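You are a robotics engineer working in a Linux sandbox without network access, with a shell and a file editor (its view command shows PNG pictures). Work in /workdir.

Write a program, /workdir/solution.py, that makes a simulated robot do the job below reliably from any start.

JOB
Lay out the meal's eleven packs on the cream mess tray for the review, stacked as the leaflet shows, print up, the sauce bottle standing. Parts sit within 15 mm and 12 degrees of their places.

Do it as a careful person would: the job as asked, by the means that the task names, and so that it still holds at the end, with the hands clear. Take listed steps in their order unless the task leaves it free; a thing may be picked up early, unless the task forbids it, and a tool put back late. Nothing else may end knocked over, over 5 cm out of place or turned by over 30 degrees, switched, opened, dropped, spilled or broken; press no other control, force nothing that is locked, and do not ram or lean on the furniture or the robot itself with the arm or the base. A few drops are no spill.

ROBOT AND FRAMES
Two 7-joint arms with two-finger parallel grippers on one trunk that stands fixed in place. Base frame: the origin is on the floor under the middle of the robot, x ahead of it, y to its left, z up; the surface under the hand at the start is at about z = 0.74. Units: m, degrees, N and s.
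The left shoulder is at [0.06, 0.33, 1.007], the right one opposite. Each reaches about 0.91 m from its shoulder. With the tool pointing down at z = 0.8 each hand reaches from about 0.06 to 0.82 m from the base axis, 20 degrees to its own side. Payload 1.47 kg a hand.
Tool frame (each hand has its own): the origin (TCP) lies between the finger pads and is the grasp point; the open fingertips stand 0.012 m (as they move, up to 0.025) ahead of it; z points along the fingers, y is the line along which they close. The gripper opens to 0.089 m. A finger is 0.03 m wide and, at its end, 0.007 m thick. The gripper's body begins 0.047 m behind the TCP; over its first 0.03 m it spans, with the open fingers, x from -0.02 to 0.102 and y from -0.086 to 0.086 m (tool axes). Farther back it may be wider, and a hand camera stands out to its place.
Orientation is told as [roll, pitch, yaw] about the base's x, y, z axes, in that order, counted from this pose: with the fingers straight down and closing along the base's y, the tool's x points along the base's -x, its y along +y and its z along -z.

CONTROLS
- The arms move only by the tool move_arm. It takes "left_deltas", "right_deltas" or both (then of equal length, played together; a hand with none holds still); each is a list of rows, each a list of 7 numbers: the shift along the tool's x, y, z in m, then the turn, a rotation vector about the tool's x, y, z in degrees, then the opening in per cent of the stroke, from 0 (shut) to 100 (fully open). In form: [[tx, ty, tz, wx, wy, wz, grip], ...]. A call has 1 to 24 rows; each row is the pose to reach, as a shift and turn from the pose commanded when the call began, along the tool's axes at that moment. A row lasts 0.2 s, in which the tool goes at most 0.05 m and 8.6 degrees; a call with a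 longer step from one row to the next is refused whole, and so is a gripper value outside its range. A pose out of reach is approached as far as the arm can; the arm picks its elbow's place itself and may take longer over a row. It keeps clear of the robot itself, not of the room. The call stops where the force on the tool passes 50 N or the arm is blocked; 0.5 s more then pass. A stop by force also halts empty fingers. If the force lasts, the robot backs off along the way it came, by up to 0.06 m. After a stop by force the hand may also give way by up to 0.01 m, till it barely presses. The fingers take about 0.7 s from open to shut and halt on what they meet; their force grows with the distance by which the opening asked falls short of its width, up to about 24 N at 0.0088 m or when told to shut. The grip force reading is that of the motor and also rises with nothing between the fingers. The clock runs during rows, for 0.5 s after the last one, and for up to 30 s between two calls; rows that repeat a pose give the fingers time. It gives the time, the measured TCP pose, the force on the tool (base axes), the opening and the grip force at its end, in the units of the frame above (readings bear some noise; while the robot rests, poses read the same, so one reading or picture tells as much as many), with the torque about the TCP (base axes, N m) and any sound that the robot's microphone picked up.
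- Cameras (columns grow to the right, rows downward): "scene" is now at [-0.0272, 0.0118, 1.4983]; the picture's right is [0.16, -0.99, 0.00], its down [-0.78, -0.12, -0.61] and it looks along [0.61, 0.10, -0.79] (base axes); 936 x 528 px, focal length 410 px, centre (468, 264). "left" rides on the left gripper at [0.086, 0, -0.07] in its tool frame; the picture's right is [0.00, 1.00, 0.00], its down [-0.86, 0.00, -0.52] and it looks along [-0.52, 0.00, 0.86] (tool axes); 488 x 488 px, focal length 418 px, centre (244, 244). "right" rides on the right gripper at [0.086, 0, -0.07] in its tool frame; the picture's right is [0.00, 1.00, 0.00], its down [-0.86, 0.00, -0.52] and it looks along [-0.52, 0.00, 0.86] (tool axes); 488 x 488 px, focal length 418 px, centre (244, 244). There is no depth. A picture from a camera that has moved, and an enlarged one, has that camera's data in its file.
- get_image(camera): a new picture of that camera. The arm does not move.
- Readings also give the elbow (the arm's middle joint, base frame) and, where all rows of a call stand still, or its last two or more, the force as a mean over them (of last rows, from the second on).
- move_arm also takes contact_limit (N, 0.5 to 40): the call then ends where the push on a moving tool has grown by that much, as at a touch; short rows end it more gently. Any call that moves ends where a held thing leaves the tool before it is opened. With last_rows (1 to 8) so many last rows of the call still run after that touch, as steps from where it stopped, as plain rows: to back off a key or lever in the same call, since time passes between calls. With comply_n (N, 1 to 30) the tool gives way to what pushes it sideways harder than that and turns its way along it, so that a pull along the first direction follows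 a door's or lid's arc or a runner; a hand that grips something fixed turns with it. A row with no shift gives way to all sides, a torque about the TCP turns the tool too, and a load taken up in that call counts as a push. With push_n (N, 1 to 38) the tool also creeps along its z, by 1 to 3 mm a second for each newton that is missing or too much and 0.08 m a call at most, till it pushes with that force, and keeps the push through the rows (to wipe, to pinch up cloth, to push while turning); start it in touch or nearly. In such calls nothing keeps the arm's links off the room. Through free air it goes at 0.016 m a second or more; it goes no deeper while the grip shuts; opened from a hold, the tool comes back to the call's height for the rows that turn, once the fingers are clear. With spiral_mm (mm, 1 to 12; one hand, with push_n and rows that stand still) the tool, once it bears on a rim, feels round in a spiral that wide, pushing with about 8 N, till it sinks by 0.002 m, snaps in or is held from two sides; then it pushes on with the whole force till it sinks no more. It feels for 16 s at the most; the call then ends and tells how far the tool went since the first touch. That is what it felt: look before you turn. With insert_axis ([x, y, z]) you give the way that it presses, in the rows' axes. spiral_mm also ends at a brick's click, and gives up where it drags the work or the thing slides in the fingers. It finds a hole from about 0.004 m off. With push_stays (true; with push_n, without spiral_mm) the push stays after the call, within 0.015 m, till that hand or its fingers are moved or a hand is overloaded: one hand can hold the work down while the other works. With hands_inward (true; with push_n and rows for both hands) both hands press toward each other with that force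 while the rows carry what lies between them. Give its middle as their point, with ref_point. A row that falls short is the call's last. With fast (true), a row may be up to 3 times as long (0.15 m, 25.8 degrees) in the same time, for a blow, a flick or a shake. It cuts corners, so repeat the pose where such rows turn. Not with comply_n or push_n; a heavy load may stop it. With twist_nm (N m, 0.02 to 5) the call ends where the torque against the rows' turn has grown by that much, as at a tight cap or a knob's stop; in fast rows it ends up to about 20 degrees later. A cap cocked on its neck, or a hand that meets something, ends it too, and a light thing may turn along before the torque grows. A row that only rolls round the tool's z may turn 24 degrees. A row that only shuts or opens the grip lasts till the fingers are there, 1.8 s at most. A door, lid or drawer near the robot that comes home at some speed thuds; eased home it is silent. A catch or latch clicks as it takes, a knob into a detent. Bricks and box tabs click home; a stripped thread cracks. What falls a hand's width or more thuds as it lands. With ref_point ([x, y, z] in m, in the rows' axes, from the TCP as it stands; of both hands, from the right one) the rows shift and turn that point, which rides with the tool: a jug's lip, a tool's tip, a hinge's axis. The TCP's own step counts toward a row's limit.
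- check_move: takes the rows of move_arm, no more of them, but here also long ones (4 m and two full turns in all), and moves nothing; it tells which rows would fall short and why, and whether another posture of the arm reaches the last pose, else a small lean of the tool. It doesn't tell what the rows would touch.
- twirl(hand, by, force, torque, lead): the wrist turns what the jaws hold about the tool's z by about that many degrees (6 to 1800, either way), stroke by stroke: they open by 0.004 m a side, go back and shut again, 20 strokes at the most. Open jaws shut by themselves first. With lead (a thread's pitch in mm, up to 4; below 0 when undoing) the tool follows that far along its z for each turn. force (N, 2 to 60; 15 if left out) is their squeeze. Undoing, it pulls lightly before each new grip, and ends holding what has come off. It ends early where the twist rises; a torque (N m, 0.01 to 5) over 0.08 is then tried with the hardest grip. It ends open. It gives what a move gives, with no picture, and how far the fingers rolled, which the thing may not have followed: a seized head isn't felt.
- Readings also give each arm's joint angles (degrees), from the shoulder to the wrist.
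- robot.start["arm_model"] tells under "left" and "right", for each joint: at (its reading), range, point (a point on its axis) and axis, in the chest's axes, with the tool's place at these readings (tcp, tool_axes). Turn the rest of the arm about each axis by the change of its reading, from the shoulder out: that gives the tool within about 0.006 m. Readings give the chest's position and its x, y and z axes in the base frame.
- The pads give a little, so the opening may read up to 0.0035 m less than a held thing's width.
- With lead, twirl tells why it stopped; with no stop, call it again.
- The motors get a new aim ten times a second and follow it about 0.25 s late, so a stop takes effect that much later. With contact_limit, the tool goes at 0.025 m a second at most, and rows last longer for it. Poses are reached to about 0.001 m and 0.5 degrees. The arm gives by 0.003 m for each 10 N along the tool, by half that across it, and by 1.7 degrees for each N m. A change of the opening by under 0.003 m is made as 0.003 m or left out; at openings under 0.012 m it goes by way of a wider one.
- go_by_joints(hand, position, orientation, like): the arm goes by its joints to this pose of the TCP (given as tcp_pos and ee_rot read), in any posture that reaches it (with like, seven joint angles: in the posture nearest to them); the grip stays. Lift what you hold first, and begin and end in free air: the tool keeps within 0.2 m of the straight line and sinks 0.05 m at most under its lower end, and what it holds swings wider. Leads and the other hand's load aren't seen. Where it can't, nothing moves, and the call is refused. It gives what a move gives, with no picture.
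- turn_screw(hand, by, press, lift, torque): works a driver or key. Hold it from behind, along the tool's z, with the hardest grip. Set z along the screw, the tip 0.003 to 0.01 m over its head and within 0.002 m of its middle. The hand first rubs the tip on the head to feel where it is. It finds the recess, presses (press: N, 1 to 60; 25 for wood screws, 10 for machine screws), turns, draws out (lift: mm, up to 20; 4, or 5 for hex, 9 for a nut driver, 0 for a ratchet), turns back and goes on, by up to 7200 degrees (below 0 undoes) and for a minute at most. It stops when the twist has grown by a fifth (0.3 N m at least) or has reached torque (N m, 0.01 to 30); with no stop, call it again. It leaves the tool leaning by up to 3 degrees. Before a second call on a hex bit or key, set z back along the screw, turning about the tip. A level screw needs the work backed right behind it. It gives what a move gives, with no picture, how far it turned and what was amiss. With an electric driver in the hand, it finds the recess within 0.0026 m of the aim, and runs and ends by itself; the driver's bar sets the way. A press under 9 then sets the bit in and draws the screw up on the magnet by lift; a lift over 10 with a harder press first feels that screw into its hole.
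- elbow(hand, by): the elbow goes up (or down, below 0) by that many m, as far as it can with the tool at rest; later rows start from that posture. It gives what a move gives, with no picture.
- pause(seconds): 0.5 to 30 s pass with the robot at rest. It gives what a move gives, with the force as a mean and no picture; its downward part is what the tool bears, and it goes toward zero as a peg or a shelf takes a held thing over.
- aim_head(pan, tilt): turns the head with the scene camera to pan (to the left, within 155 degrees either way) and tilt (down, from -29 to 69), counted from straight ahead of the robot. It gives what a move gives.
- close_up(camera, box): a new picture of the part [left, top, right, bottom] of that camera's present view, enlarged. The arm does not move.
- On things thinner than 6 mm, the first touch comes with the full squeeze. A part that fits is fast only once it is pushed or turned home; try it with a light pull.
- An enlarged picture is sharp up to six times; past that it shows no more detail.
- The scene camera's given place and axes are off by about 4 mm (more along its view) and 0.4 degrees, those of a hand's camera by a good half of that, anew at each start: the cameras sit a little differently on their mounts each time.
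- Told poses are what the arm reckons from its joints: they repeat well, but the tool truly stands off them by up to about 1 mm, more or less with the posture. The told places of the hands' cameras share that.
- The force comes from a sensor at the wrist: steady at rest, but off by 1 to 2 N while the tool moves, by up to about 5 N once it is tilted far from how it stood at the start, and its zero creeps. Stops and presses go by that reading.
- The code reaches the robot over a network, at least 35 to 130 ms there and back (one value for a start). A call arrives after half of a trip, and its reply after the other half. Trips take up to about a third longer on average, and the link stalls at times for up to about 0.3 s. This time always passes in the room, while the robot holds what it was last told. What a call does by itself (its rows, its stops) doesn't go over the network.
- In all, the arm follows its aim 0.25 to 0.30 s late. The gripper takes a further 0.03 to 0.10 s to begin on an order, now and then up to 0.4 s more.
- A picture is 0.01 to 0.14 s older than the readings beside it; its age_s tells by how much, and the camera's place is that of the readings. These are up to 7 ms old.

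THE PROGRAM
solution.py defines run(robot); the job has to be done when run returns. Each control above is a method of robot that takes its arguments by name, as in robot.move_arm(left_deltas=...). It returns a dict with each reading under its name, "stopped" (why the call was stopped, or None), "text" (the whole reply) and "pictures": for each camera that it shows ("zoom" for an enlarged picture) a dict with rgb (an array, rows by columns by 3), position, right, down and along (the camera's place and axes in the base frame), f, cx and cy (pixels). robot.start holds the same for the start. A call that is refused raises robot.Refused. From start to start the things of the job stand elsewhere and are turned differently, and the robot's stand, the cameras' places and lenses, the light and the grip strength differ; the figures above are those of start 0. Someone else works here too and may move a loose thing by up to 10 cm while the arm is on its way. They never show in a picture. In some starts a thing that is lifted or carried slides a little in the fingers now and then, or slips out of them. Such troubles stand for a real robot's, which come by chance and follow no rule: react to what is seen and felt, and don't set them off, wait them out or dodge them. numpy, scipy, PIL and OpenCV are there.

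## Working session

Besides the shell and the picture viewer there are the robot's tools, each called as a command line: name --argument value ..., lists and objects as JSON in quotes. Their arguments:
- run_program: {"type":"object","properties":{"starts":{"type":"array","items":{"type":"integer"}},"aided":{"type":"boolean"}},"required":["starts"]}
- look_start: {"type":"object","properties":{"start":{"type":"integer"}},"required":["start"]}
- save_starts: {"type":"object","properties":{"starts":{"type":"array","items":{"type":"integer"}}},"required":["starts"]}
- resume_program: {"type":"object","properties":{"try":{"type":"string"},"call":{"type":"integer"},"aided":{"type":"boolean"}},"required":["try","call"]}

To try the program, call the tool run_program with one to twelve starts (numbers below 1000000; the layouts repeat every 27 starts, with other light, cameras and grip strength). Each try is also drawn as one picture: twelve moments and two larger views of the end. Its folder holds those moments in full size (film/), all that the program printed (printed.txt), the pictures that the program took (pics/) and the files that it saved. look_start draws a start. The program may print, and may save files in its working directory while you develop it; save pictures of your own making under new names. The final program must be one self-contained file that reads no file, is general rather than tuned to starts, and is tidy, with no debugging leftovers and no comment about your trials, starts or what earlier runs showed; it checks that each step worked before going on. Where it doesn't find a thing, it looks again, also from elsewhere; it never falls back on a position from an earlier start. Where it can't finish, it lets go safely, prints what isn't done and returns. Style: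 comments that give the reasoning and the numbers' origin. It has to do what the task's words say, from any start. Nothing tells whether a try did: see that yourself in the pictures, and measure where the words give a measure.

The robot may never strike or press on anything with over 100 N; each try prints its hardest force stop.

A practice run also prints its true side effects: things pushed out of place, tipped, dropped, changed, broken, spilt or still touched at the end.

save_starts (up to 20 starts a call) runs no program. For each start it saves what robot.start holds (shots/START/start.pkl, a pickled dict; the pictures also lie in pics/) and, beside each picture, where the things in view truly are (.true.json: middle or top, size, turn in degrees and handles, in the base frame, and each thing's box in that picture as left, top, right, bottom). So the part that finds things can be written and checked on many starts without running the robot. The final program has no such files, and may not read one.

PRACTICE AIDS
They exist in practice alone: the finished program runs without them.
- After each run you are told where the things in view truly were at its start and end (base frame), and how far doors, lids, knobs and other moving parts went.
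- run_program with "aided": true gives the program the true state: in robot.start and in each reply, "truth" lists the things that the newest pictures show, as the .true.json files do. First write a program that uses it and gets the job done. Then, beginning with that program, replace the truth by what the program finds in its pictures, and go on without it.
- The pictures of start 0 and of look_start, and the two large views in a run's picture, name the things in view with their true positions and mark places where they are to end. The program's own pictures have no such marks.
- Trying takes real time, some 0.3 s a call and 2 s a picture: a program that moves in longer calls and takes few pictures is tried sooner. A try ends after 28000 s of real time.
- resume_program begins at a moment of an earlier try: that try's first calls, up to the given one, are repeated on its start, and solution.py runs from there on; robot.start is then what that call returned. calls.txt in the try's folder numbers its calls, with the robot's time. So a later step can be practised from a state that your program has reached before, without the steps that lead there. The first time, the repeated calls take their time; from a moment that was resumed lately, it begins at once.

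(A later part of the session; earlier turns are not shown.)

```bash
cd /workdir/dev; cat src/c_world.py src/d_eyes.py
```

```text
# ---------------------------------------------------------------------------------------------
# What is known of the table
# ---------------------------------------------------------------------------------------------

LEAFLET_WIDTH, LEAFLET_LENGTH, LEAFLET_LEAN = 0.42, 0.305, 30


def slot_pose(rack, name):
    """A pack as it stands in its rack, in the rack's frame: its x points down, its z is the print."""
    x, y = RACKS[rack].slots[name]
    return pose((x, y, RACK_FLOOR - TABLE + PACKS[name].size[0] / 2)) @ turn(Y, 90)


def rack_walls(rack):
    """The x of each of a rack's walls: they are 4 mm thick and leave a pack 2 mm of play a side."""
    return sorted({round(x + side * (PACKS[name].size[2] / 2 + 0.004), 4)
                   for name, (x, _) in RACKS[rack].slots.items() for side in (-1, 1)})


def tray_walls():
    """The tray's rim and ribs as boxes in its frame. The walls slope, so they are taken 4 mm wider."""
    big, middle, small, _ = WELLS
    x, y = TRAY_SIZE[0] / 2, TRAY_SIZE[1] / 2
    spans = [(-x, x, -y, big[2]), (-x, x, big[3], y), (-x, small[0], -y, y), (small[1], middle[0], -y, y),
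             (middle[1], big[0], -y, y), (big[1], x, -y, y), (small[0], small[1], small[3], WELLS[3][2])]
    height = TRAY_RIM - TABLE
    return [(pose(((a + b) / 2, (c + d) / 2, height / 2)), (b - a + 0.008, d - c + 0.008, height))
            for a, b, c, d in spans]


class World:
    """The pose of each thing. Packs have theirs at their middle, the rest on the table's top."""

    def __init__(self):
        self.at, self.lost = {}, {}

    def lose(self, name, point=None):
        """A pack is no longer where it was thought to be; it is to be looked for round a point."""
        T = self.at.pop(name)
        self.lost[name] = T[:3, 3] if point is None else point

    def last_known(self, name):
        return self.at[name][:3, 3] if name in self.at else self.lost.get(name)

    def rest_height(self, name):
        """Height of the face that a pack is to lie on."""
        below = PACKS[name].on
        return self.rest_height(below[0]) + PACKS[below[0]].size[2] if below else TRAY_FLOOR

    def goal(self, name):
        pack = PACKS[name]
        return self.at["tray"] @ pose((*pack.place, self.rest_height(name) + pack.size[2] / 2 - TABLE))

    def error(self, name):
        """How far a pack is from its place, and by what angle. The leaflet's drawings carry no
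        print, so a pack may lie either way round, and the bottle at any turn."""
        off = inv(self.goal(name)) @ self.at[name]
        tilt = np.degrees(np.arccos(np.clip(off[2, 2], -1, 1)))
        return np.linalg.norm(off[:3, 3]), tilt if name == "bottle" else max(tilt, abs(wrap(yaw_of(off), 180)))

    def slots(self, name):
        """A pack's pose in its own slot, by rack; empty for a pack that has none."""
        return {rack: self.at[rack] @ slot_pose(rack, name)
                for rack in RACKS if rack in self.at and name in RACKS[rack].slots}

    def standing(self, name):
        """The rack in which a pack stands on edge, or None. It may have slid along its slot."""
        for rack, slot in self.slots(name).items():
            off = np.abs(carry(inv(slot), self.at[name][:3, 3]))
            if (off < (0.01, 0.07, 0.035)).all() and apart(slot, self.at[name])[1] < 45:
                return rack
        return None

    def contents(self, rack):
        return [name for name in RACKS[rack].slots if name in self.at and self.standing(name)]

    def on_tray(self, name):
        return name in self.at and distances(self.at[name][:3, 3], [(self.at["tray"], (*TRAY_SIZE, 1.0))]) < 0

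    def rest_level(self, name, T):
        """The height of a pack's middle when it rests on what is under T. What comes later in the
        leaflet's order isn't under it."""
        points = carry(T, corners(PACKS[name].size))
        heights = np.arange(TABLE - 0.0005, TABLE + 0.08, 0.001)
        plumbs = (points + T[:3, 3])[:, None] / 2 * (X + Y) + np.outer(heights, Z)
        later = list(PACKS)[list(PACKS).index(name):]
        solid = distances(plumbs, self.boxes(without=(*later, "leaflet"), open_wells=True)) < 0
        return heights[solid.any(0)].max() + 0.0005 + np.ptp(points[:, 2]) / 2

    def boxes(self, without=(), open_wells=False, graze=0.0):
        """All that the hands must keep clear of, as (pose, size), the table first. The hand's model
        has some margin; graze gives that much of it up."""
        boxes = []
        for name, T in self.at.items():
            if name in without:
                continue
            if name in PACKS:
                boxes.append((T, PACKS[name].size))
            elif name in RACKS:
                walls, (width, length) = rack_walls(name), RACKS[name].size
                boxes.append((T, (width, length, 2 * (RACK_FLOOR - TABLE))))
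                boxes.append((T @ pose(X * (walls[0] + walls[-1]) / 2),
                              (walls[-1] - walls[0] + 0.004, length - 0.016, 2 * (RACK_TOP - TABLE))))
            elif name == "tray" and open_wells:
                boxes.append((T, (*TRAY_SIZE, 2 * (TRAY_FLOOR - TABLE))))
                boxes += [(T @ part, size) for part, size in tray_walls()]
            elif name == "tray":
                boxes.append((T, (*TRAY_SIZE, 2 * (TRAY_RIM - TABLE))))
            elif name == "leaflet":
                # Its frame is at the middle of its foot, x into the sheet; behind it is the wall.
                boxes.append((T @ turn(Y, LEAFLET_LEAN) @ pose((0.045, 0, LEAFLET_LENGTH / 2)),
                              (0.10, LEAFLET_WIDTH + 0.01, LEAFLET_LENGTH + 0.01)))
                boxes.append((T @ pose((0.30, 0, 0)), (0.2, 3.0, 2.0)))
        return [(pose((0.7, 0, TABLE - 0.05)), (1.2, 2.4, 0.1))] + [
            (T, np.subtract(size, (2 * graze, 2 * graze, 0))) for T, size in boxes]


# ---------------------------------------------------------------------------------------------
# Seeing
# ---------------------------------------------------------------------------------------------

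# A tint is (ln red/green, ln blue/green) less that of the table, which takes out both brightness
# and a camera's colour cast. Each surface is a line of tints, from shade to warm light or sheen.
TINTS = {
    "table": [(-0.045, 0.07), (0.03, -0.04), (0.07, -0.13)],
    "tray": [(0.04, -0.05), (0.08, -0.17)],
    "wood": [(0.22, -0.20), (0.48, -0.65)],
    "cracker": [(0.11, 0.05), (0.25, -0.12)],
    "sachet": [(-0.01, 0.15), (0.03, 0.07), (0.10, 0.0)],
    "stew": [(0.14, -0.10), (0.17, -0.20), (0.19, -0.40)],
    "heater": [(-0.07, -0.09), (-0.13, -0.05), (-0.11, -0.16), (0.04, -0.27)],
    "cake": [(0.14, -0.30), (0.23, -0.95)],
    "raisins": [(0.20, 0.02), (0.24, 0.22), (0.27, 0.38), (0.17, 0.35)],
    "sundries": [(-0.02, 0.17), (0.03, 0.07), (0.10, 0.0)],
    "matches": [(0.46, -0.38), (0.65, -1.20)],
    "mints": [(-0.08, 0.20), (-0.60, 0.60)],
    "jam": [(0.38, 0.08), (1.0, -0.08)],
    "bottle": [(0.35, -0.08), (1.10, -0.30), (1.45, -0.65)],
    "cap": [(-0.10, -0.10), (-0.22, -0.20), (-0.45, -0.52)],
}
SURFACES = [*TINTS, "other"]
CARTONS = ("stew", "matches", "mints")
# The bottle's shoulder, neck and cap as (surface, from, to, diameter). The white label below them has
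# the tint of the table and tells nothing.
BOTTLE = (("bottle", 0.029, 0.043, 0.023), ("bottle", 0.043, 0.054, 0.016), ("cap", 0.054, 0.065, 0.014))
SCATTER = np.random.default_rng(0).random((3000, 3)) - 0.5
STEPS = (0.008, 0.004, 0.002, 0.001, 0.0005)
NEIGHBOURS = np.array(list(itertools.product((0, -1, 1), repeat=3)))


def likeness_table(line):
    """How like a surface each tint is, in steps of 0.01 from -2 on. Strong tints scatter more."""
    canvas = cv2.polylines(np.ones((400, 400), np.uint8), [np.int32(np.round(line, 2) * 100 + 200.5)], False, 0)
    scatter = 0.03 + 0.08 * np.hypot(*np.mgrid[-2:2:0.01, -2:2:0.01])
    return np.exp(-0.5 * (cv2.distanceTransform(canvas, cv2.DIST_L2, 5) / 100 / scatter) ** 2).astype(np.float32)


LIKENESS = [likeness_table(line) for line in TINTS.values()] + [np.full((400, 400), 0.3, np.float32)]


def shape(name):
    """What a thing looks like, as boxes (surface, pose, size) in its own frame."""
    if name == "bottle":
        # Seen from all round, a square is on average as wide as a circle of 4 / pi times its side.
        return [(surface, pose(Z * ((a + b - PACKS[name].size[2]) / 2)), (0.8 * d, 0.8 * d, b - a))
                for surface, a, b, d in BOTTLE]
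    if name in CARTONS:
        return [(name, np.eye(4), PACKS[name].size)]
    if name in PACKS:
        # A pouch is a flat seam at half its height round a pillow.
        x, y, z = PACKS[name].size
        return [(name, np.eye(4), (x - inset, y - inset, z * share))
                for inset, share in ((0, 0.05), (0.018, 0.5), (0.03, 0.85))]
    if name in RACKS:
        (width, length), height = RACKS[name].size, RACK_TOP - TABLE
        return [("wood", pose(Z * (RACK_FLOOR - TABLE) / 2), (width, length, RACK_FLOOR - TABLE))] + [
            ("wood", pose((x, 0, height / 2)), (0.004, length - 0.016, height)) for x in rack_walls(name)]
    if name == "tray":
        return [("tray", np.eye(4), (*TRAY_SIZE, 2 * (TRAY_FLOOR - TABLE)))] + [
            ("tray", T, np.subtract(size, (0.008, 0.008, 0))) for T, size in tray_walls()]
    return [("other", turn(Y, LEAFLET_LEAN) @ pose(Z * LEAFLET_LENGTH / 2),
             (0.004, LEAFLET_WIDTH + 0.01, LEAFLET_LENGTH + 0.01))]


def shapes(at):
    return [(surface, T @ part, size) for name, T in at.items() for surface, part, size in shape(name)]


def finger_shapes(arm):
    """The fingers and their links as they stand in their own camera's view."""
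    tip, half = tip_ahead(arm.width), arm.width / 2
    return [("other", arm.pose @ pose((0, side * (half + y), tip - z)), size) for side in (-1, 1)
            for y, z, size in ((0.005, 0.025, (0.032, 0.013, 0.052)), (0.02, 0.055, (0.028, 0.04, 0.04)))]


def cast(origin, rays, parts):
    """How far each ray (a column) runs till it meets one of the parts, and the number of that
    surface. The parts' poses may be stacks, which gives a row for each."""
    depth, surfaces = np.full(rays.shape[1], np.inf, np.float32), np.zeros(rays.shape[1], int)
    for surface, T, size in parts:
        back = np.swapaxes(T[..., :3, :3], -1, -2).astype(np.float32)
        per_metre = 1 / (back @ rays + 1e-9)
        middle = (back @ np.float32(T[..., :3, 3] - origin)[..., None]) * per_metre
        half = np.abs(per_metre) * np.float32(size)[:, None] / 2
        near, far = (middle - half).max(-2), (middle + half).min(-2)
        met = (near < np.minimum(far, depth)) & (near > 0)
        depth, surfaces = np.where(met, near, depth), np.where(met, SURFACES.index(surface), surfaces)
    return depth, surfaces


def level_poses(x, y, z, yaw):
    """A stack of level poses."""
    x, y, z, yaw = [values.ravel() for values in np.broadcast_arrays(x, y, z, np.radians(yaw))]
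    poses = np.tile(np.eye(4), (len(x), 1, 1))
    poses[:, :3, 3], poses[:, :3, :3] = np.c_[x, y, z], Rotation.from_rotvec(np.outer(yaw, Z)).as_matrix()
    return poses


def climb(score, T, steps, radius):
    """The level pose near T that scores best, found by ever smaller shifts and turns. A turn
    moves the points at the radius as far as a shift does."""
    for step in steps:
        for _ in range(6):
            poses = T @ level_poses(*step * NEIGHBOURS.T[:2], 0, np.degrees(step / radius) * NEIGHBOURS[:, 2])
            best = np.argmax(score(poses))
            T = poses[best]
            if best == 0:
                break
    return T


def border(x0, x1, y0, y1, out, count):
    """Points along a rectangle's sides, clear of its corners, set outward by a distance."""
    s = np.linspace(0.12, 0.88, count)
    xs, ys = x0 + s * (x1 - x0), y0 + s * (y1 - y0)
    return np.array([(x, y, 0) for x in xs for y in (y0 - out, y1 + out)]
                    + [(x, y, 0) for y in ys for x in (x0 - out, x1 + out)])


# fit: how much better the thing explains what is seen of it than what lies behind does, at most 1;
# bounded: how much worse it explains what is beside it; shown: the share of it that is in view;
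# area: the pixels that this share covers; move: the motion that takes it to where it is seen.
Sighting = namedtuple("Sighting", "fit bounded shown area move")


class View:
    """A picture, and the ways to find things in it."""

    def __init__(self, picture, shift=(0, 0, 0), in_front=()):
        self.camera = pose(np.add(picture["position"], shift),
                           np.array([picture["right"], picture["down"], picture["along"]]).T)
        self.f, self.centre = picture["f"], np.array([picture["cx"], picture["cy"]])
        self.fixed = [("table", pose((0.7, 0, TABLE - 0.05)), (4, 4, 0.1)), *in_front]
        logs = np.log(picture["rgb"].astype(np.float32) + 2)
        self.light = cv2.GaussianBlur(logs.mean(2), (0, 0), 0.7)
        self.tint = cv2.GaussianBlur(logs[..., ::2] - logs[..., 1:2], (0, 0), 1.0)
        self.like = None

    def balance(self, white):
        """Take the table's tint as neutral, and rate each pixel against each surface."""
        self.tint = self.tint - np.float32(white)
        red, blue = np.clip(self.tint * 100 + 200.5, 0, 399).astype(int).transpose(2, 0, 1)
        self.like = np.array([cv2.GaussianBlur(table[blue, red], (0, 0), 1.2) for table in LIKENESS])

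    def pixels(self, points):
        local = (points - self.camera[:3, 3]) @ self.camera[:3, :3]
        return self.centre + self.f * local[..., :2] / np.maximum(local[..., 2:], 0.01)

    def toward(self, point, height):
        """The point at a height on the line of sight to a given one."""
        ray = point - self.camera[:3, 3]
        return point + ray * (height - point[2]) / ray[2]

    def within(self, pixels):
        return ((pixels >= 0) & (pixels < self.light.shape[::-1])).all(-1)

    def sample(self, image, poses, points):
        """An image's values at points that ride with each of the poses."""
        pixels = np.float32(self.pixels(points @ poses[:, :3, :3].transpose(0, 2, 1) + poses[:, None, :3, 3]) - 0.5)
        return cv2.remap(image, pixels, None, cv2.INTER_LINEAR, borderMode=cv2.BORDER_REPLICATE)

    def step(self, image, poses, inner, outer, most):
        """By how much an image is lighter at the inner points than at the outer ones. Each pair
        counts only up to a limit, so that one strong edge can't stand in for a whole outline."""
        rise = self.sample(image, poses, inner) - self.sample(image, poses, outer)
        return np.tanh(np.maximum(rise / most, -0.3)).mean(1)

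    def rays(self, pixels):
        return np.float32(self.camera[:3, :3] @ np.c_[(pixels + 0.5 - self.centre) / self.f, np.ones(len(pixels))].T)

    def behind(self, pixels, others):
        """The rays through pixels, how far they run among the other things and how well those fit."""
        rays = self.rays(pixels)
< truncated lines 294-342 >
...rface, width, others, near=None):
        """The points on the other things behind the best three patches of a surface's tint. What
        is dropped or shoved stays within 0.3 m; farther off, a like tint is that of something else."""
        grid = np.mgrid[1:self.light.shape[0]:4, 1:self.light.shape[1]:4]
        pixels = grid.reshape(2, -1)[::-1].T
        rays, depth, surfaces, rival = self.behind(pixels, others)
        points = self.camera[:3, 3] + (rays * np.minimum(depth, 9)).T
        in_reach = (surfaces != SURFACES.index("other")) & (np.abs(points[:, :2] - (0.65, 0)) < (0.45, 0.7)).all(1)
        if near is not None:
            in_reach &= np.linalg.norm(points[:, :2] - near[:2], axis=1) < 0.3
        gain = np.maximum(self.like[SURFACES.index(surface), pixels[:, 1], pixels[:, 0]] - rival, 0) * in_reach
        gain = cv2.GaussianBlur(gain.reshape(grid.shape[1:]), (0, 0), 0.25 * width * self.f / 4 / np.median(depth))
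        count, labels = cv2.connectedComponents(np.uint8(gain > max(0.06, 0.3 * gain.max())))
        peaks = [np.argmax(gain * (labels == label)) for label in range(1, count)]
        return points[sorted(peaks, key=lambda peak: -gain.flat[peak])[:3]]

    def tray(self, guess=None):
        """The tray's pose and the share of its outline that shows. Its tint is close to that of
        the table in warm light, so it is found by the step at its rim: lighter and more yellow."""
        image = self.light + 3 * (self.tint[..., 0] - self.tint[..., 1])
        x, y = np.divide(TRAY_SIZE, 2)
        rim = Z * (TRAY_RIM - TABLE)

        def outline(poses, gap, count=12):
            return self.step(image, poses, *[border(-x, x, -y, y, out, count) + rim for out in (-gap, gap)], 0.4)

        def wells(poses):
            return self.step(self.light, poses, *[np.concatenate([border(*well, out, 6) for well in WELLS]) + rim
                                                  for out in (0.003, -0.004)], 0.15)

        xs, ys = np.mgrid[0.34:0.80:0.01, -0.28:0.28:0.01]
        if guess is None or outline(guess[None], 0.006)[0] < 0.5:
            yaws = range(0, 180, 4) if guess is None else yaw_of(guess) + np.arange(-32, 33, 4)
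            grids = [level_poses(xs, ys, TABLE, yaw) for yaw in yaws]
            bests = np.array([grid[np.argmax(outline(grid, 0.008, 6))] for grid in grids])
            T = bests[np.argmax(outline(bests, 0.008))]
        else:
            T = guess
        T = climb(lambda poses: outline(poses, 0.005) + outline(poses, 0.0015), T, (0.004, 0.002), x)
        T = climb(lambda poses: outline(poses, 0.0015, 30), T, (0.001, 0.0005, 0.00025), x)
        if guess is None:
            both = np.array([T, T @ turn(Z, 180)])
            T = both[np.argmax(wells(both))]
        return T, outline(T[None], 0.003)[0]

    def leaflet(self):
        """The leaflet's pose: a light sheet full of drawings that leans at the table's far side."""
        detail = np.abs(self.light - cv2.GaussianBlur(self.light, (0, 0), 2))
        ink, half = cv2.GaussianBlur(np.minimum(detail, 0.15), (0, 0), 3), LEAFLET_WIDTH / 2

        def sheet(out):
            return carry(turn(Y, LEAFLET_LEAN - 90), border(0, LEAFLET_LENGTH, -half, half, out, 12))

        def score(poses):
            return (self.step(self.light, poses, sheet(-0.005), sheet(0.006), 0.3)
                    + 10 * self.sample(ink, poses, sheet(-0.06)).mean(1))

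        xs, ys = np.mgrid[0.62:1.02:0.006, -0.3:0.3:0.008]
        grids = [level_poses(xs, ys, TABLE, yaw) for yaw in range(-9, 10, 3)]
        bests = np.array([grid[np.argmax(score(grid))] for grid in grids])
        T = climb(score, bests[np.argmax(score(bests))], (0.004, 0.002), half)
        return T, score(T[None])[0]


# Limits on a sighting. A wrong guess fits with about 0. Print, sheen and shade can bring the right
# one down from 1 to a half, and FOUND lies midway. With less than HIDDEN in view, nothing can be told.
FOUND, BOUNDED, HIDDEN = 0.22, 0.15, 0.3
# Lettering varies the lightness of a face by 9 per cent or more, the creases of a plain one by 3.
PRINTED = 0.055
# The big things come first, so that they are known as the background of the small ones.
THINGS = ("leaflet", "tray", *RACKS, *sorted(PACKS, key=lambda name: -np.prod(PACKS[name].size[:2])))


class Eyes:
    """Keeps the world up to date from the cameras."""

    def __init__(self, robot, world):
        self.robot, self.world = robot, world
        self.white, self.box = {}, None
        self.shift = np.zeros(3)  # what the scene camera's told place is off by

    def others(self, *names):
        return shapes({name: T for name, T in self.world.at.items() if name not in names})

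    def view(self, camera, box=None, in_front=()):
        reply = self.robot.close_up(camera=camera, box=box) if box else self.robot.get_image(camera=camera)
        view = View(reply["pictures"]["zoom" if box else camera], self.shift * (camera == "scene"), in_front)
        if camera not in self.white:
            self.white[camera] = view.table_tint(self.others())
        view.balance(self.white[camera])
        return view

    def hand_view(self, arm):
        return self.view(arm.side, in_front=finger_shapes(arm))

    def move(self, names, motion):
        for name in names:
            self.world.at[name] = motion @ self.world.at[name]

    def find_leaflet(self, view):
        T, score = view.leaflet()
        if score > 0.9:
            self.world.at["leaflet"] = T

    def find_tray(self, view, least=(0.003, 1.2)):
        """The tray is taken to be where it was unless it is clearly seen elsewhere."""
        at = self.world.at
        T, outline = view.tray(at.get("tray"))
        if outline > 0.6 and "tray" not in at:
            at["tray"] = T
        elif outline > 0.6 and np.greater(apart(T, at["tray"]), least).any():
            self.move(["tray", *filter(self.world.on_tray, PACKS)], T @ inv(at["tray"]))

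    def best_of(self, view, guesses, width, weight="shown"):
        """The guess (poses by name) that fits best, moved to where it does; empty if none fits.
        width is that of the thing; weight names the part of a sighting by which its fit is weighed."""
        def worth(sighting, bounded):
            return sighting.fit * getattr(sighting, weight) * max(bounded, 0)

        step = np.clip(width / 3, 0.008, 0.016)
        rough = [view.fit(guess, self.others(*guess), (step, 0.4 * step)) for guess in guesses]
        best, most = {}, 0
        for i in np.argsort([-worth(sighting, sighting.bounded) for sighting in rough])[:4]:
            guess = {name: rough[i].move @ T for name, T in guesses[i].items()}
            sighting = view.fit(guess, self.others(*guess), (0.004, 0.003, 0.002, 0.001))
            # One outline can fit a box both flat and on its side, and flat is far the likelier.
            value = worth(sighting, rough[i].bounded) * (1 if next(iter(guess.values()))[2, 2] > 0.5 else 0.7)
            if sighting.fit > FOUND and sighting.shown > HIDDEN and rough[i].bounded > BOUNDED and value > most:
                best, most = {name: sighting.move @ T for name, T in guess.items()}, value
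        return best

    def find_rack(self, view, rack):
        """A rack is fitted as one with the packs that stand in it, which tell its way round."""
        at = self.world.at
        if rack in at:
            group = {name: at[name] for name in (rack, *self.world.contents(rack))}
            sighting = view.fit(group, self.others(*group))
            if sighting.fit > 0.4:
                return self.move(group, sighting.move)
            parts = {name: inv(at[rack]) @ T for name, T in group.items()}
        else:
            parts = {rack: np.eye(4), **{name: slot_pose(rack, name) for name in RACKS[rack].slots}}
        # The wood that is seen stands about 25 mm over the table.
        points = [view.toward(point, TABLE + 0.025) for point in view.patches("wood", 0.12, self.others(*parts))]
        at.update(self.best_of(view, [{name: level(*point[:2], TABLE, yaw) @ T for name, T in parts.items()}
                                      for point in points for yaw in range(0, 360, 30)], RACKS[rack].size[0]))

    def settled(self, view, name, T):
        """A pack's pose, moved along the line of sight till it rests on what is under it."""
        for _ in range(2):
            T = pose(view.toward(T[:3, 3], self.world.rest_level(name, T)), T[:3, :3])
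        return T

    def find_pack(self, view, name, closely=False):
        """Search a whole view for a pack and tell whether it was found. Only from close by can a
        pack on edge be told from a flat one: the right outline accounts for the most of its patch."""
        at, width = self.world.at, min(PACKS[name].size[:2])
        tipped = [turn(Y, 90), turn(Y, -90)] if name == "bottle" else [turn(X, 90), turn(Y, 90)] if closely else []
        guesses = [self.settled(view, name, level(*point, yaw) @ rest)
                   for point in view.patches(name, width, self.others(name), self.world.last_known(name))
                   for rest in (np.eye(4), *tipped) for yaw in range(0, 180, 30)]
        # These guesses take a rack for a solid block, but a pack on edge there is down in its slot.
        for slot in self.world.slots(name).values():
            guesses = [T for T in guesses if T[2, 2] > 0.7 or apart(T, slot)[0] > 0.12] + [slot]
        found = self.best_of(view, [{name: T} for T in guesses], width, "area" if closely else "shown")
        at.update(found)
        rack = found and self.world.standing(name)
        if rack:
            # The walls keep it in line: in its slot, or in the gap 23 mm beside it.
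            slot = self.world.slots(name)[rack]
            _, along, across = carry(inv(slot), at[name][:3, 3])
            at[name] = slot @ pose((0, along, across * (abs(across) > 0.013)))
        elif found:
            at[name] = self.settled(view, name, at[name])
        return bool(found)

    def follow(self, view, name):
        """Look for a pack where it is thought to be, then all over. Tell whether it was seen."""
        before = self.world.at[name]
        sighting = view.fit({name: before}, self.others(name))
        if sighting.shown < HIDDEN:
            return False
        if sighting.fit > FOUND:
            self.move([name], sighting.move)
            if apart(before, self.world.at[name])[0] < 0.015:
                return True
        return self.find_pack(view, name) or sighting.fit > FOUND

    def find(self, view, name):
        if name == "leaflet":
            self.find_leaflet(view)
        elif name == "tray":
            self.find_tray(view)
        elif name in RACKS:
            self.find_rack(view, name)
        elif name not in self.world.at:
            self.find_pack(view, name)
        elif not self.world.standing(name):
            self.follow(view, name)

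    def begin(self):
        """Aim the head at the table. The enlarged part of its view spans all that is in reach."""
        self.robot.aim_head(pan=0, tilt=48)
        view = self.view("scene")
        self.find_leaflet(view)
        pixels = view.pixels(np.array([(0.38, 0.56, TABLE), (0.38, -0.45, TABLE), (0.96, 0, TABLE + 0.08)]))
        pixels = np.clip(pixels, 0, view.light.shape[::-1]).astype(int)
        self.box = np.r_[pixels.min(0), pixels.max(0)].tolist()

    def survey(self, handled=None):
        """Look at everything. A pack that has just been handled has to be seen, or it is missing;
        any other stays where it was unless it is seen elsewhere."""
        view = self.view("scene", self.box)
        if handled in self.world.at and not self.world.standing(handled) and not self.follow(view, handled):
            self.world.lose(handled)
        for name in THINGS[1:]:
            if name != handled or name not in self.world.at:
                self.find(view, name)

    def find_missing(self, view):
        for name in THINGS:
            if name not in self.world.at:
                self.find(view, name)

    def watch_tray(self):
        """The arm hides much of the tray now, so only a clear shift counts."""
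        self.find_tray(self.view("scene", self.box), (0.008, 3))

    def calibrate(self, trays):
        """The hands' cameras are nearer and truer: shift the scene camera to agree with their trays."""
        at = self.world.at
        shift = np.mean([T[:3, 3] for T in trays], axis=0) - at["tray"][:3, 3]
        twist = np.mean([0] + [yaw_of(inv(at["tray"]) @ T) for T in trays])
        self.shift += shift
        self.move(list(at), pose(shift))
        at["tray"] = at["tray"] @ turn(Z, twist)

    def look_closely(self, arm, name):
        """Measure a pack from the hand that is about to take it, and tell whether it is there."""
        at, view, rack = self.world.at, self.hand_view(arm), self.world.standing(name)
        if rack:
            # Edge on, a pack shows little of its place along the slot; its rack shows that well.
            # From here it is also plain if the rack stands the other way round.
            group = (rack, *self.world.contents(rack))
            ways = np.eye(4), at[rack] @ turn(Z, 180) @ inv(at[rack])
            fits = [view.fit({thing: way @ at[thing] for thing in group}, self.others(*group)) for way in ways]
            turned = int(fits[1].fit > fits[0].fit + 0.15)
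            self.move(group, fits[turned].move @ ways[turned])
        sighting = view.fit({name: at[name]}, self.others(name), (0.0002,) if rack else STEPS)
        if sighting.fit > FOUND and sighting.shown > HIDDEN:
            self.move([name], sighting.move)
            return True
        # In warm light a pack's edge has the tint of the wood under it; then the fingers must tell.
        return bool(rack) and fits[turned].fit > FOUND

    def is_gone(self, arm, name):
        """Whether the hand's camera clearly shows something else where a pack should be."""
        sighting = self.hand_view(arm).fit({name: self.world.at[name]}, self.others(name), (0.001,))
        return sighting.shown > HIDDEN and sighting.fit < FOUND / 2

    def identify(self, view, name):
        """Find in a hand's view on which face a pack rests, and by its print which way up it is."""
        at, before, size = self.world.at, self.world.at[name], PACKS[name].size
        if not self.find_pack(view, name, closely=True) or name == "bottle" or self.world.standing(name):
            return
        # If the print doesn't show, it is on a hidden face. These are tried in turn, always the
        # same way round from the last guess, so a square pack comes right in three turns at most.
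        ways = [at[name] @ turn(Z, yaw) @ turn(X, roll)
                for yaw in (0, 180) for roll in range(0, 360, 90 if size[1] == size[2] else 180)]
        ways.sort(key=lambda T: apart(T, before @ turn(X, 40))[1])
        inks = [view.ink(T, size) for T in ways]
        at[name] = ways[np.argmax([0.5 if ink is None else ink > PRINTED for ink in inks])]
```

```bash
cd /workdir/dev; cat src/b_arm.py src/e_plan.py
```

```text
# ---------------------------------------------------------------------------------------------
# The arms
# ---------------------------------------------------------------------------------------------

FINGER_WIDTH = 0.032
# The hand camera in the tool's frame: x is the picture's right, y its down, z its view.
HAND_CAMERA = pose((0.086, 0, -0.07), np.array([[0, -0.855, -0.518], [1, 0, 0], [0, -0.518, 0.855]]))


def tip_ahead(opening):
    """The fingers swing on links of 55 mm: their tips stand 12 (open) to 25 mm ahead of the TCP."""
    return np.sqrt(0.055 ** 2 - (opening / 2 - 0.009) ** 2) - 0.030


def hand_balls(opening, fingers=True):
    """The hand as balls (x, y, z, radius) in the tool's frame, measured off its outline in the
    scene camera. All but the fingers, which have to come close, are 4 mm larger than life."""
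    tip, balls = tip_ahead(opening), []
    for side in (-1, 1):
        if fingers:
            balls += [(x, side * (opening / 2 + 0.0035), tip - z, 0.0035)
                      for x in (-0.013, -0.0045, 0.0045, 0.013) for z in np.arange(0.003, 0.043, 0.0075)]
            balls += [(0, side * (opening / 2 + 0.008), tip - z, 0.006) for z in (0.016, 0.026, 0.036)]
        root = np.array([0, side * (opening / 2 + 0.014), tip - 0.050, 0.012])
        knuckle = np.array([0, side * (0.046 + 0.38 * opening), -0.043 - 0.3 * opening, 0.013])
        balls += list(np.linspace(root, knuckle, 4))
        balls += [(x, side * y, -0.058, 0.015) for x in (-0.014, 0.014) for y in (0.014, 0.041)]
        balls += [(0, side * 0.024, z, 0.035) for z in (-0.085, -0.108, -0.130)]
    balls += [(0.088, 0, -0.080, 0.027), (0.058, 0, -0.108, 0.016), (-0.043, 0, -0.102, 0.025),
              (0, 0, -0.165, 0.050), (0, 0, -0.205, 0.050), (0, 0, -0.255, 0.058)]
    return np.array(balls)


def load_balls(size, grip):
    """A held pack as balls round its rim; grip is the tool's pose in the pack's frame."""
    radius = min(size) / 2
    grid = [np.linspace(radius - s / 2, s / 2 - radius, int(np.ceil((s - 2 * radius) / 0.015)) + 1)
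            for s in size]
    middles = np.array(list(itertools.product(*grid)))
    rim = (np.abs(middles[:, 0]) > grid[0][-1] - 1e-9) | (np.abs(middles[:, 1]) > grid[1][-1] - 1e-9)
    return np.c_[carry(inv(grip), middles[rim]), np.full(rim.sum(), 1.3 * radius)]


def room_round(poses, balls, boxes):
    """The least gap between the balls and the boxes, for each tool pose."""
    poses = np.asarray(poses)
    middles = balls[:, :3] @ poses[:, :3, :3].transpose(0, 2, 1) + poses[:, None, :3, 3]
    return (distances(middles, boxes) - balls[:, 3]).min(1)


class Arm:
    """One arm: its kinematics, its paths and its moves.

    Long ways are gone by the joints, to postures worked out here. Left to itself the arm lets its
    elbow wander till a joint reaches its stop, so straight rows serve only near the things.
    """

    def __init__(self, robot, side):
        self.robot, self.side = robot, side
        self.sign = 1 if side == "left" else -1
        model = robot.start["arm_model"][side]
        chest = pose(robot.start["chest position"], np.array(robot.start["chest axes"]).T)
        self.zero, self.limits = np.radians(model["at"]), np.array(model["range"])
        self.points = carry(chest, model["point"])
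        self.axes = unit(np.array(model["axis"]) @ chest[:3, :3].T)
        self.tool = chest @ pose(model["tcp"], np.array(model["tool_axes"]).T)
        self.shoulder, wrist = self.points[0], carry(inv(self.tool), self.points[5])
        self.wrist_back, self.wrist_aside = -wrist[2], np.hypot(*wrist[:2])
        self.read(robot.start)
        self.aim, self.opening = self.pose, self.width

    def read(self, reply):
        angles = Rotation.from_euler("xyz", reply[self.side + "_ee_rot"], degrees=True)
        self.pose = pose(reply[self.side + "_tcp_pos"], angles.as_matrix() @ TOOL_DOWN)
        self.width = reply[self.side + "_grip_width"]
        self.joints = np.array(reply[self.side + "_joint angles"])

    def forward(self, postures):
        """Tool poses, joint points and joint axes for rows of joint angles."""
        T = np.tile(np.eye(4), (len(postures), 1, 1))
        points, axes = [], []
        for point, axis, angle in zip(self.points, self.axes, (np.radians(postures) - self.zero).T):
            points.append(T[:, :3, :3] @ point + T[:, :3, 3])
            axes.append(T[:, :3, :3] @ axis)
            K = np.cross(np.eye(3), axis)
            step = np.tile(np.eye(4), (len(T), 1, 1))
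            step[:, :3, :3] += np.sin(angle)[:, None, None] * K + (1 - np.cos(angle))[:, None, None] * (K @ K)
            step[:, :3, 3] = point - step[:, :3, :3] @ point
            T = T @ step
        return T @ self.tool, np.stack(points, 1), np.stack(axes, 1)

    def follow(self, postures, goal, rolls=None, steps=6):
        """The joint angles that bring the tool to a goal with the least motion (damped least
        squares), as rows do, and by how much they miss it. rolls draws the upper arm to those angles."""
        for i in range(steps):
            T, points, axes = self.forward(postures)
            twist = Rotation.from_matrix(goal[:3, :3] @ T[:, :3, :3].transpose(0, 2, 1)).as_rotvec()
            miss = np.c_[goal[:3, 3] - T[:, :3, 3], 0.25 * twist]
            J = np.concatenate([np.cross(axes, T[:, None, :3, 3] - points), 0.25 * axes], 2)
            back = J @ np.linalg.inv(J.transpose(0, 2, 1) @ J + 2e-4 * np.eye(6))
            ease = np.zeros((len(T), 7, 1))
            if rolls is not None and i < steps - 3:
                ease[:, 2, 0] = 0.6 * np.radians(rolls - postures[:, 2])
            step = np.degrees(ease + back @ (miss[..., None] - J.transpose(0, 2, 1) @ ease))[..., 0]
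            postures = postures + step / np.maximum(1, np.abs(step).max(1, keepdims=True) / 25)
            postures[:, 3] = np.maximum(postures[:, 3], 26)  # the elbow is straight at 23 degrees
        return postures, np.linalg.norm(miss, axis=1)

    def spare(self, postures):
        """How far the joints are from their stops."""
        return np.minimum(postures - self.limits[:, 0], self.limits[:, 1] - postures).min(-1)

    def postures(self, poses):
        """Joint angles for poses that follow each other by rows; None if the joints don't allow them.
        The elbow is up, or swung aside where that keeps the wrist off its stops."""
        rolls, lowest = np.array([0, 25, -25, 50, -50]), int(np.argmin([T[2, 3] for T in poses]))
        out = self.wrists(poses[lowest]) - self.shoulder
        seeds = np.tile([-self.sign * np.degrees(np.arctan2(out[1], out[0])), 5, 0, 105, 0, 65, 0], (len(rolls), 1))
        T, _, axes = self.forward(seeds[:1])
        seeds[:, 6] = twist_of(poses[lowest] @ inv(T[0])) * np.sign(axes[0, 6, 2])
        found = {lowest: self.follow(seeds, poses[lowest], rolls, 22)}
        found[lowest] = wrap(found[lowest][0]), found[lowest][1]
        for i in [*range(lowest + 1, len(poses)), *range(lowest - 1, -1, -1)]:
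            found[i] = self.follow(found[i - np.sign(i - lowest)][0], poses[i])
        postures, misses = [np.array([found[i][part] for i in range(len(poses))]) for part in (0, 1)]
        spare = np.where(misses.max(0) < 0.003, self.spare(postures).min(0), -99)
        best = np.argmax(np.minimum(spare, 35) - np.abs(rolls) / 5)
        return postures[:, best] if spare[best] > 8 else None

    def wrists(self, poses):
        """Where the forearm ends: behind the TCP and off the tool's axis, toward the shoulder."""
        along = np.asarray(poses)[..., :3, 2]
        behind = np.asarray(poses)[..., :3, 3] - self.wrist_back * along
        return behind + self.wrist_aside * unit(np.cross(along, np.cross(self.shoulder - behind, along)))

    def strain(self, poses):
        """0 for tool poses well within reach, 1 where the wrist is 9 mm short of the 0.649 m that
        the straight arm spans, and likewise where it is folded up near the shoulder."""
        span = np.linalg.norm(self.wrists(poses) - self.shoulder, axis=-1)
        return np.max([(span - 0.60) / 0.04, (0.22 - span) / 0.06, 0 * span], 0)

    def gaps(self, poses, balls, boxes):
        """The least gap to the boxes at each pose. The forearm is taken to run straight toward the
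        shoulder, which is the lowest that it gets."""
        wrists = self.wrists(poses)
        forearm = np.linspace(wrists, (wrists + self.shoulder) / 2, 4, axis=1)
        return np.minimum(room_round(poses, balls, boxes), distances(forearm, boxes).min(1) - 0.06)

    def clear_of(self, T, balls, boxes):
        """The nearest pose over T, in a free straight line, at which the hand has 30 mm of room."""
        gap, inward = self.gaps([T], balls, boxes)[0], unit((self.shoulder - T[:3, 3]) * (1, 1, 0))
        for rise, pull in sorted(itertools.product((0, 0.02, 0.04, 0.06, 0.09, 0.12, 0.16), (0, 0.035, 0.08)), key=sum):
            up = moved(T, Z * rise + inward * pull)
            gaps = self.gaps(between(T, up, step=0.01), balls, boxes)
            if gaps[-1] > 0.03 and gaps.min() > min(gap, 0.02) - 0.003 and self.strain(up) <= max(1.1, self.strain(T)):
                return up
        return None

    def route(self, start, joints, ahead, balls, boxes):
        """A free way from a pose and posture to the first of the poses ahead, arriving in a posture
        that suits them all; or None. It is given as the pose to which the hand rises, the postures
        through which the arm swings and the pose from which the hand comes down."""
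        up, over = self.clear_of(start, balls, boxes), self.clear_of(ahead[0], balls, boxes)
        last = None if up is None or over is None else self.postures([over] + ahead)
        if last is None:
            return None
        first, last = self.follow(joints[None], up)[0][0], last[0]
        # Where something is in the way, the shoulder lifts the arm and the elbow draws it in.
        for lift, fold, stops in [(0, 0, ())] + [(lift, fold, stops) for fold in (0, 25, 50) for lift in (12, 24, 36)
                                                 for stops in ((0.5,), (0.15, 0.85), (0, 1))]:
            raised = np.array([0, -lift - 0.6 * fold, 0, fold, 0, lift - 0.4 * fold, 0])
            keys = np.array([first] + [first + s * (last - first) + raised for s in stops] + [last])
            # Hops of 70 degrees at most keep the robot from choosing a way of its own.
            legs = list(zip(keys, keys[1:]))
            hops = np.concatenate([np.linspace(a, b, int(np.abs(b - a)[:6].max() // 70) + 2)[1:] for a, b in legs])
            swing = np.concatenate([np.linspace(a, b, int(np.abs(b - a).max() // 4) + 3) for a, b in legs])
            if (self.spare(hops).min() > 3 and self.strain(self.forward(hops)[0]).max() < 1.3
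                    and self.gaps(self.forward(swing)[0], balls, boxes).min() > 0.023):
                return up, hops, over
        return None

    def play(self, poses, opening=None, **options):
        """Run one row per pose. Gives the reason if the robot stopped the call."""
        self.opening = self.opening if opening is None else opening
        for first in range(0, len(poses), 24):
            steps = inv(self.aim) @ np.asarray(poses[first:first + 24])
            rows = np.c_[steps[:, :3, 3], Rotation.from_matrix(steps[:, :3, :3]).as_rotvec(degrees=True),
                         np.full(len(steps), np.clip(100 * self.opening / STROKE, 0, 100))]
            stopped = self.arrive(self.robot.move_arm(**{self.side + "_deltas": rows.tolist()}, **options),
                                  self.aim @ steps[-1])
            if stopped:
                return stopped
        return None

    def arrive(self, reply, aim):
        """Rows count from the commanded pose, which after a stop is where the tool got to."""
        self.read(reply)
        distance, angle = apart(aim, self.pose)
        self.aim = self.pose if reply["stopped"] or distance > 0.004 or angle > 2 else aim
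        return reply["stopped"] or ("the arm fell short" if distance > 0.008 or angle > 4 else None)

    def go(self, keys, opening=None, step=0.03, **options):
        """Move in straight lines through the key poses; a stop is a setback."""
        stopped = self.play(through([self.aim] + keys, step=step, step_angle=7.2), opening, **options)
        if stopped:
            raise Setback(stopped)

    def feel(self, goal, force=2.0, step=0.004):
        """Move slowly toward a pose and tell whether the hand met something on the way."""
        return bool(self.play(between(self.aim, goal, step=step), contact_limit=force))

    def set_opening(self, opening):
        self.play([self.aim] * 2, opening)

    def swing(self, posture, goal):
        angles = Rotation.from_matrix(goal[:3, :3] @ TOOL_DOWN).as_euler("xyz", degrees=True)
        try:
            stopped = self.arrive(self.robot.go_by_joints(hand=self.side, position=goal[:3, 3].tolist(),
                                                          orientation=angles.tolist(), like=posture.tolist()), goal)
        except self.robot.Refused:
            # The robot's own search misses some postures; rows along the same arc get there too.
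            return self.go([*self.forward(np.linspace(self.joints, posture, 16))[0][1:-1], goal])
        if stopped:
            raise Setback(stopped)

    def travel(self, ahead, boxes, load=None):
        """Go to the first of the poses ahead, keeping the hand and its load clear of the boxes."""
        balls = hand_balls(self.width) if load is None else np.r_[hand_balls(self.width), load]
        route = self.route(self.aim, self.joints, ahead, balls, boxes)
        if route is None:
            raise Setback("no free way")
        up, postures, over = route
        if apart(self.aim, up)[0] > 0.001:
            self.go([up])
        for posture, hop in zip(postures, [*self.forward(postures)[0][:-1], over]):
            self.swing(posture, hop)
        if apart(over, ahead[0])[0] > 0.001:
            self.go(ahead[:1])


# ---------------------------------------------------------------------------------------------
# Planning grips and put-downs
# ---------------------------------------------------------------------------------------------

# tool: the tool's pose in the pack's frame; width: the most that the pack measures between the
# fingers; opening: that of the fingers on their way in; cost: how awkward it is.
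Grip = namedtuple("Grip", "cost tool width opening")
# fetch: the hand's poses from its stand-off to the grip and the lift; put: those at the goal.
Plan = namedtuple("Plan", "cost arm grip fetch goal put")
Lowering = namedtuple("Lowering", "cost touch down out opening")
BITE = 0.003          # the TCP this far inside a pack's edge puts 28 mm of the pads on it
STAND_OFF = 0.060     # the last look: the fingertips are still above even the bottle's cap
OUT_OF_SLOT = 0.050   # the racks' walls stand 38 mm over their floor
LEANS = (0, 15, -15, 28, -28, 40, -40, 50, -50, 60, -60, 70, -70)


def backed(T, by):
    return T @ pose((0, 0, -by))


def way_in(T):
    """The poses by which the hand comes to a grip: along its fingers, the last 15 mm upright."""
    over = moved(T, Z * 0.015)
    return [backed(over, STAND_OFF - 0.015), over, T]


def edge_grips(name):
    """Pinches on the faces of a standing pack, at its upper edge. In a far rack the tool has to
    lean in the pack's plane, or take it nearer to one end, where its weight twists it in the fingers."""
    length, width, thick = PACKS[name].size
    for side, skew, along in itertools.product((1, -1), (0, 12, -12, 25, -25, 38, -38), (0, 0.2, -0.2)):
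        R = np.array([np.cross(side * Z, X), side * Z, X]).T
        tool = pose((BITE - length / 2, along * width, 0)) @ turn(Z, skew) @ pose(R=R)
        yield Grip(abs(skew) / 15 + 14 * abs(along), tool, thick, thick + 0.022)


def letting_go(grip):
    """The opening at which the fingers leave a pack that they have set down."""
    return min(grip.opening, grip.width + 0.011)


def leaning(yaw, lean, opening, height, short=0.0):
    """The tool leaning about its line of closing, with the fingers' lowest part at a height over a
    pack's middle. Their tips are square, so from about 35 degrees on that part is a corner."""
    sin, cos = np.sin(np.radians(lean)), np.cos(np.radians(lean))
    corner = FINGER_WIDTH / 2 * cos * np.clip(lean / 35, -1, 1)
    tips = pose((short * np.sign(lean) - corner, 0, height + FINGER_WIDTH / 2 * abs(sin)))
    return backed(turn(Z, yaw) @ tips @ turn(Y, lean) @ pose(R=TOOL_DOWN), tip_ahead(opening))


def side_grips(name, at, askew=0):
    """Grips on the sides of a pack as it rests. One that is askew may turn the pack as it shuts,
    so it serves only to bring the pack to a better spot."""
    face, is_round = face_up(at), name == "bottle" and at[2, 2] > 0.7
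    size = np.abs(face[:3, :3].T) @ PACKS[name].size
    for yaw, lean, short, spare in itertools.product(range(0, 360, 15), LEANS, (0, 0.25), (0.02, 0.011)):
        off = 0 if is_round else abs(wrap(yaw, 90))
        width, length = size[:2] if abs(wrap(yaw, 180)) > 45 else size[1::-1]
        width = width / np.cos(np.radians(off)) + FINGER_WIDTH * np.tan(np.radians(off))
        if off <= askew and width < STROKE - 0.004 and (lean or not short):
            # The fingers end 2.5 mm over a pack's underside, and 12 mm over the standing bottle's,
            # which puts the pads on its body and keeps them off the tray's ribs.
            tool = face @ leaning(yaw, lean, width, (0.012 if is_round else 0.0025) - size[2] / 2, short * length)
            cost = (lean / 28) ** 2 + width / 0.06 + (width > length + 0.001) + off / 15 + 5 * short + (spare < 0.02)
            yield Grip(cost, tool, width, min(STROKE, width + spare))


def top_grips(name):
    """Both fingertips set well apart on a pack's top, which lets them slide it and turn it."""
    size = PACKS[name].size
    span = max(0.012, min(size[:2]) - 0.04)
    for yaw, lean in itertools.product(range(0, 360, 30), LEANS[:9]):
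        yield Grip((lean / 28) ** 2, leaning(yaw, lean, span, size[2] / 2), span, span)


def lowering(name, goal, tool, boxes):
    """The gentlest free way to lay a pinched pack flat, or None.

    The hand is too thick to hold a pack level just over the tray. So the pack's far edge is set
    down first, at a slope; the fingers part; the lower one, on which the near edge now rests, sinks
    almost to the support and is drawn out. At 45 degrees the pad (friction near 1) then neither
    pushes nor drags the pack. Where a rack stands behind the hand, the finger has to be steeper.
    """
    length, _, thick = PACKS[name].size
    opening = thick + 0.026
    edge = pose((-length / 2, 0, -thick / 2))
    finger = pose((0, 0, (opening - thick) / 2)) @ tool @ pose((0, 0, tip_ahead(thick) - tip_ahead(opening)))
    overlap = length / 2 + carry(tool, Z * tip_ahead(thick))[0]
    support = goal[2, 3] - thick / 2
    balls = hand_balls(opening)
    # A plump pouch skids off the finger and stops just beyond its tip. In a well the far wall
    # catches it; on top of the stack the fingertip has to stay over the place of its near edge.
    skids = name in ("cake", "raisins", "sundries")

    def sloped(slope, ahead):
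        rad = np.radians(slope)
        return goal @ pose((ahead, 0, length / 2 * np.sin(rad) + thick / 2 * (np.cos(rad) - 1))) @ turn(Y, slope)

    def under(slope, ahead, steep, lap):
        return sloped(slope, ahead) @ edge @ turn(Y, steep - slope) @ inv(edge) @ pose((lap - overlap, 0, 0)) @ finger

    options = [((steep - 45) / 12 + (first - 45) / 20 + spare / 0.008 + (25 - flatter) / 50,
                first, steep, spare, flatter)
               for first in (45, 55) for steep in (45, 51, 57, 63, 69, 75) if steep >= first
               for spare in (0, 0.008, 0.018) for flatter in (25, 0)]
    for cost, first, steep, spare, flatter in sorted(options):
        # The far edge lands 12 mm short of its place, safely on the support, and slides the rest.
        rad = np.radians(first)
        ahead = (0.005 if skids else length / 2 * (1 - np.cos(rad))) + thick / 2 * np.sin(rad) - 0.012
        lap = min(0.012, overlap)
        lowest = (carry(under(0, 0, steep, lap), balls[:, :3])[:, 2] - balls[:, 3]).min()
        last = np.degrees(np.arcsin(min(0.7, (max(support, TRAY_RIM) + 0.003 + spare - lowest) / length)))
        down = [under(*values) for values in np.linspace((first - 4, ahead, first, overlap), (last, 0, steep, lap), 8)]
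        way = goal[:3, :3] @ carry(turn(Y, steep - flatter), -X)
        out = [moved(down[-1], way * by) for by in np.arange(0.005, 0.026, 0.005)]
        out += [moved(out[-1], Z * by) for by in (0.02, 0.045, 0.07)]
        touch = sloped(first, ahead) @ tool
        if room_round([touch] + down + out, balls, boxes).min() > 0.002:
            return Lowering(cost, touch, down[1:], out, opening)
    return None


def strain_of(arm, ways, opening, boxes):
    """The worst strain along each way (lists of as many poses); 9 where the hand would touch."""
    ways = np.asarray(ways)
    strain = arm.strain(ways).max(1)
    near = np.flatnonzero(strain <= 1.1)
    if len(near):
        gaps = arm.gaps(ways[near].reshape(-1, 4, 4), hand_balls(opening), boxes)
        strain[near[gaps.reshape(len(near), -1).min(1) < 0.001]] = 9
    return strain


def taking(arms, at, grips, boxes, lift):
    """The grips that an arm can take on a pack, as plans that lack a goal, the best first."""
    plans = []
    for opening, alike in itertools.groupby(sorted(grips, key=lambda grip: grip.opening), lambda grip: grip.opening):
        alike = list(alike)
        ways = [way_in(at @ grip.tool) + [moved(at @ grip.tool, Z * lift)] for grip in alike]
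        for arm in arms:
            plans += [Plan(grip.cost + 2 * strain ** 2 + wrung(arm, way[2]), arm, grip, way, None, None)
                      for grip, way, strain in zip(alike, ways, strain_of(arm, ways, opening, boxes)) if strain <= 1.1]
    return sorted(plans, key=lambda plan: plan.cost)


def wrung(arm, T):
    """A cost for the last joint, which is in mid range when the hand's camera faces outward."""
    out = T[:3, 3] - arm.shoulder
    return 0.5 * (wrap(twist_of(T[:3, :3] @ TOOL_DOWN) + 180 - np.degrees(np.arctan2(out[1], out[0]))) / 180) ** 4


def best_first(plans, goals, finish):
    """Whole plans in the order of their cost. finish gives the poses at the goal and what they add."""
    ready = []
    for plan in plans:
        while ready and ready[0].cost <= plan.cost:
            yield ready.pop(0)
        for goal in goals:
            cost, put = finish(plan, goal)
            if put:
                ready.append(plan._replace(cost=plan.cost + cost + wrung(plan.arm, put[1]), goal=goal, put=put))
        ready.sort(key=lambda plan: plan.cost)
    yield from ready


def laying(plans, name, goals, boxes):
    """The plans by which a pinched pack can be laid on one of the goals."""
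    def finish(plan, goal):
        # A quick look at the reach saves the search for a free way.
        near = plan.arm.strain(goal @ turn(Y, 45) @ moved(plan.grip.tool, -0.015 * X)) < 2
        way = near and lowering(name, goal, plan.grip.tool, boxes)
        put = way and [moved(way.touch, Z * 0.04), way.touch, way.down[-1], way.out[-1]]
        strain = strain_of(plan.arm, [put], plan.grip.width, boxes)[0] if way else 9
        return (way.cost + 2 * strain ** 2, put) if strain <= 1.1 else (0, None)
    return best_first(plans, goals, finish)


def setting(plans, goals, boxes, rise=0.0):
    """The plans by which a pack can be set on one of the goals as it is held, or let go from a
    height over it. The fingers have to point downward there, and close along a level line."""
    def finish(plan, goal):
        tool = goal @ plan.grip.tool
        put = tool[2, 2] < -0.33 and abs(tool[2, 1]) < 0.1 and way_in(tool)
        strain = strain_of(plan.arm, [put], letting_go(plan.grip), boxes)[0] if put else 9
        return (2 * strain ** 2, put) if strain <= 1.1 else (0, None)
    return best_first(plans, [moved(goal, Z * rise) for goal in goals], finish)


def turned_goals(world, name):
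    return [world.goal(name) @ turn(Z, yaw) for yaw in range(0, 360, 30 if name == "bottle" else 180)]


def free_spots(world, name, rests=(np.eye(4),)):
    """Poses on the bare table, within easy reach of both hands, where a pack can wait in one of
    the given attitudes. The table's near edge lies 0.56 m before the leaflet's foot."""
    size, at = PACKS[name].size, world.at
    nearest = max(0.36, at["leaflet"][0, 3] - 0.47 if "leaflet" in at else at["tray"][0, 3] - 0.05)
    spots = np.mgrid[0:0.25:0.03, -0.3:0.5:0.03, :1].reshape(3, -1).T + (nearest, 0, TABLE + 0.015)
    room = distances(spots, world.boxes(without=(name,))[1:]) - max(size) / 2
    x, y, _ = spots[np.argmin(np.linalg.norm(spots[:, :2] - (0.40, 0.05), axis=1) + 6 * np.maximum(0.07 - room, 0))]
    return [level(x, y, TABLE + np.ptp(carry(rest, corners(size))[:, 2]) / 2, yaw) @ rest
            for rest in rests for yaw in range(0, 360, 30)]
```

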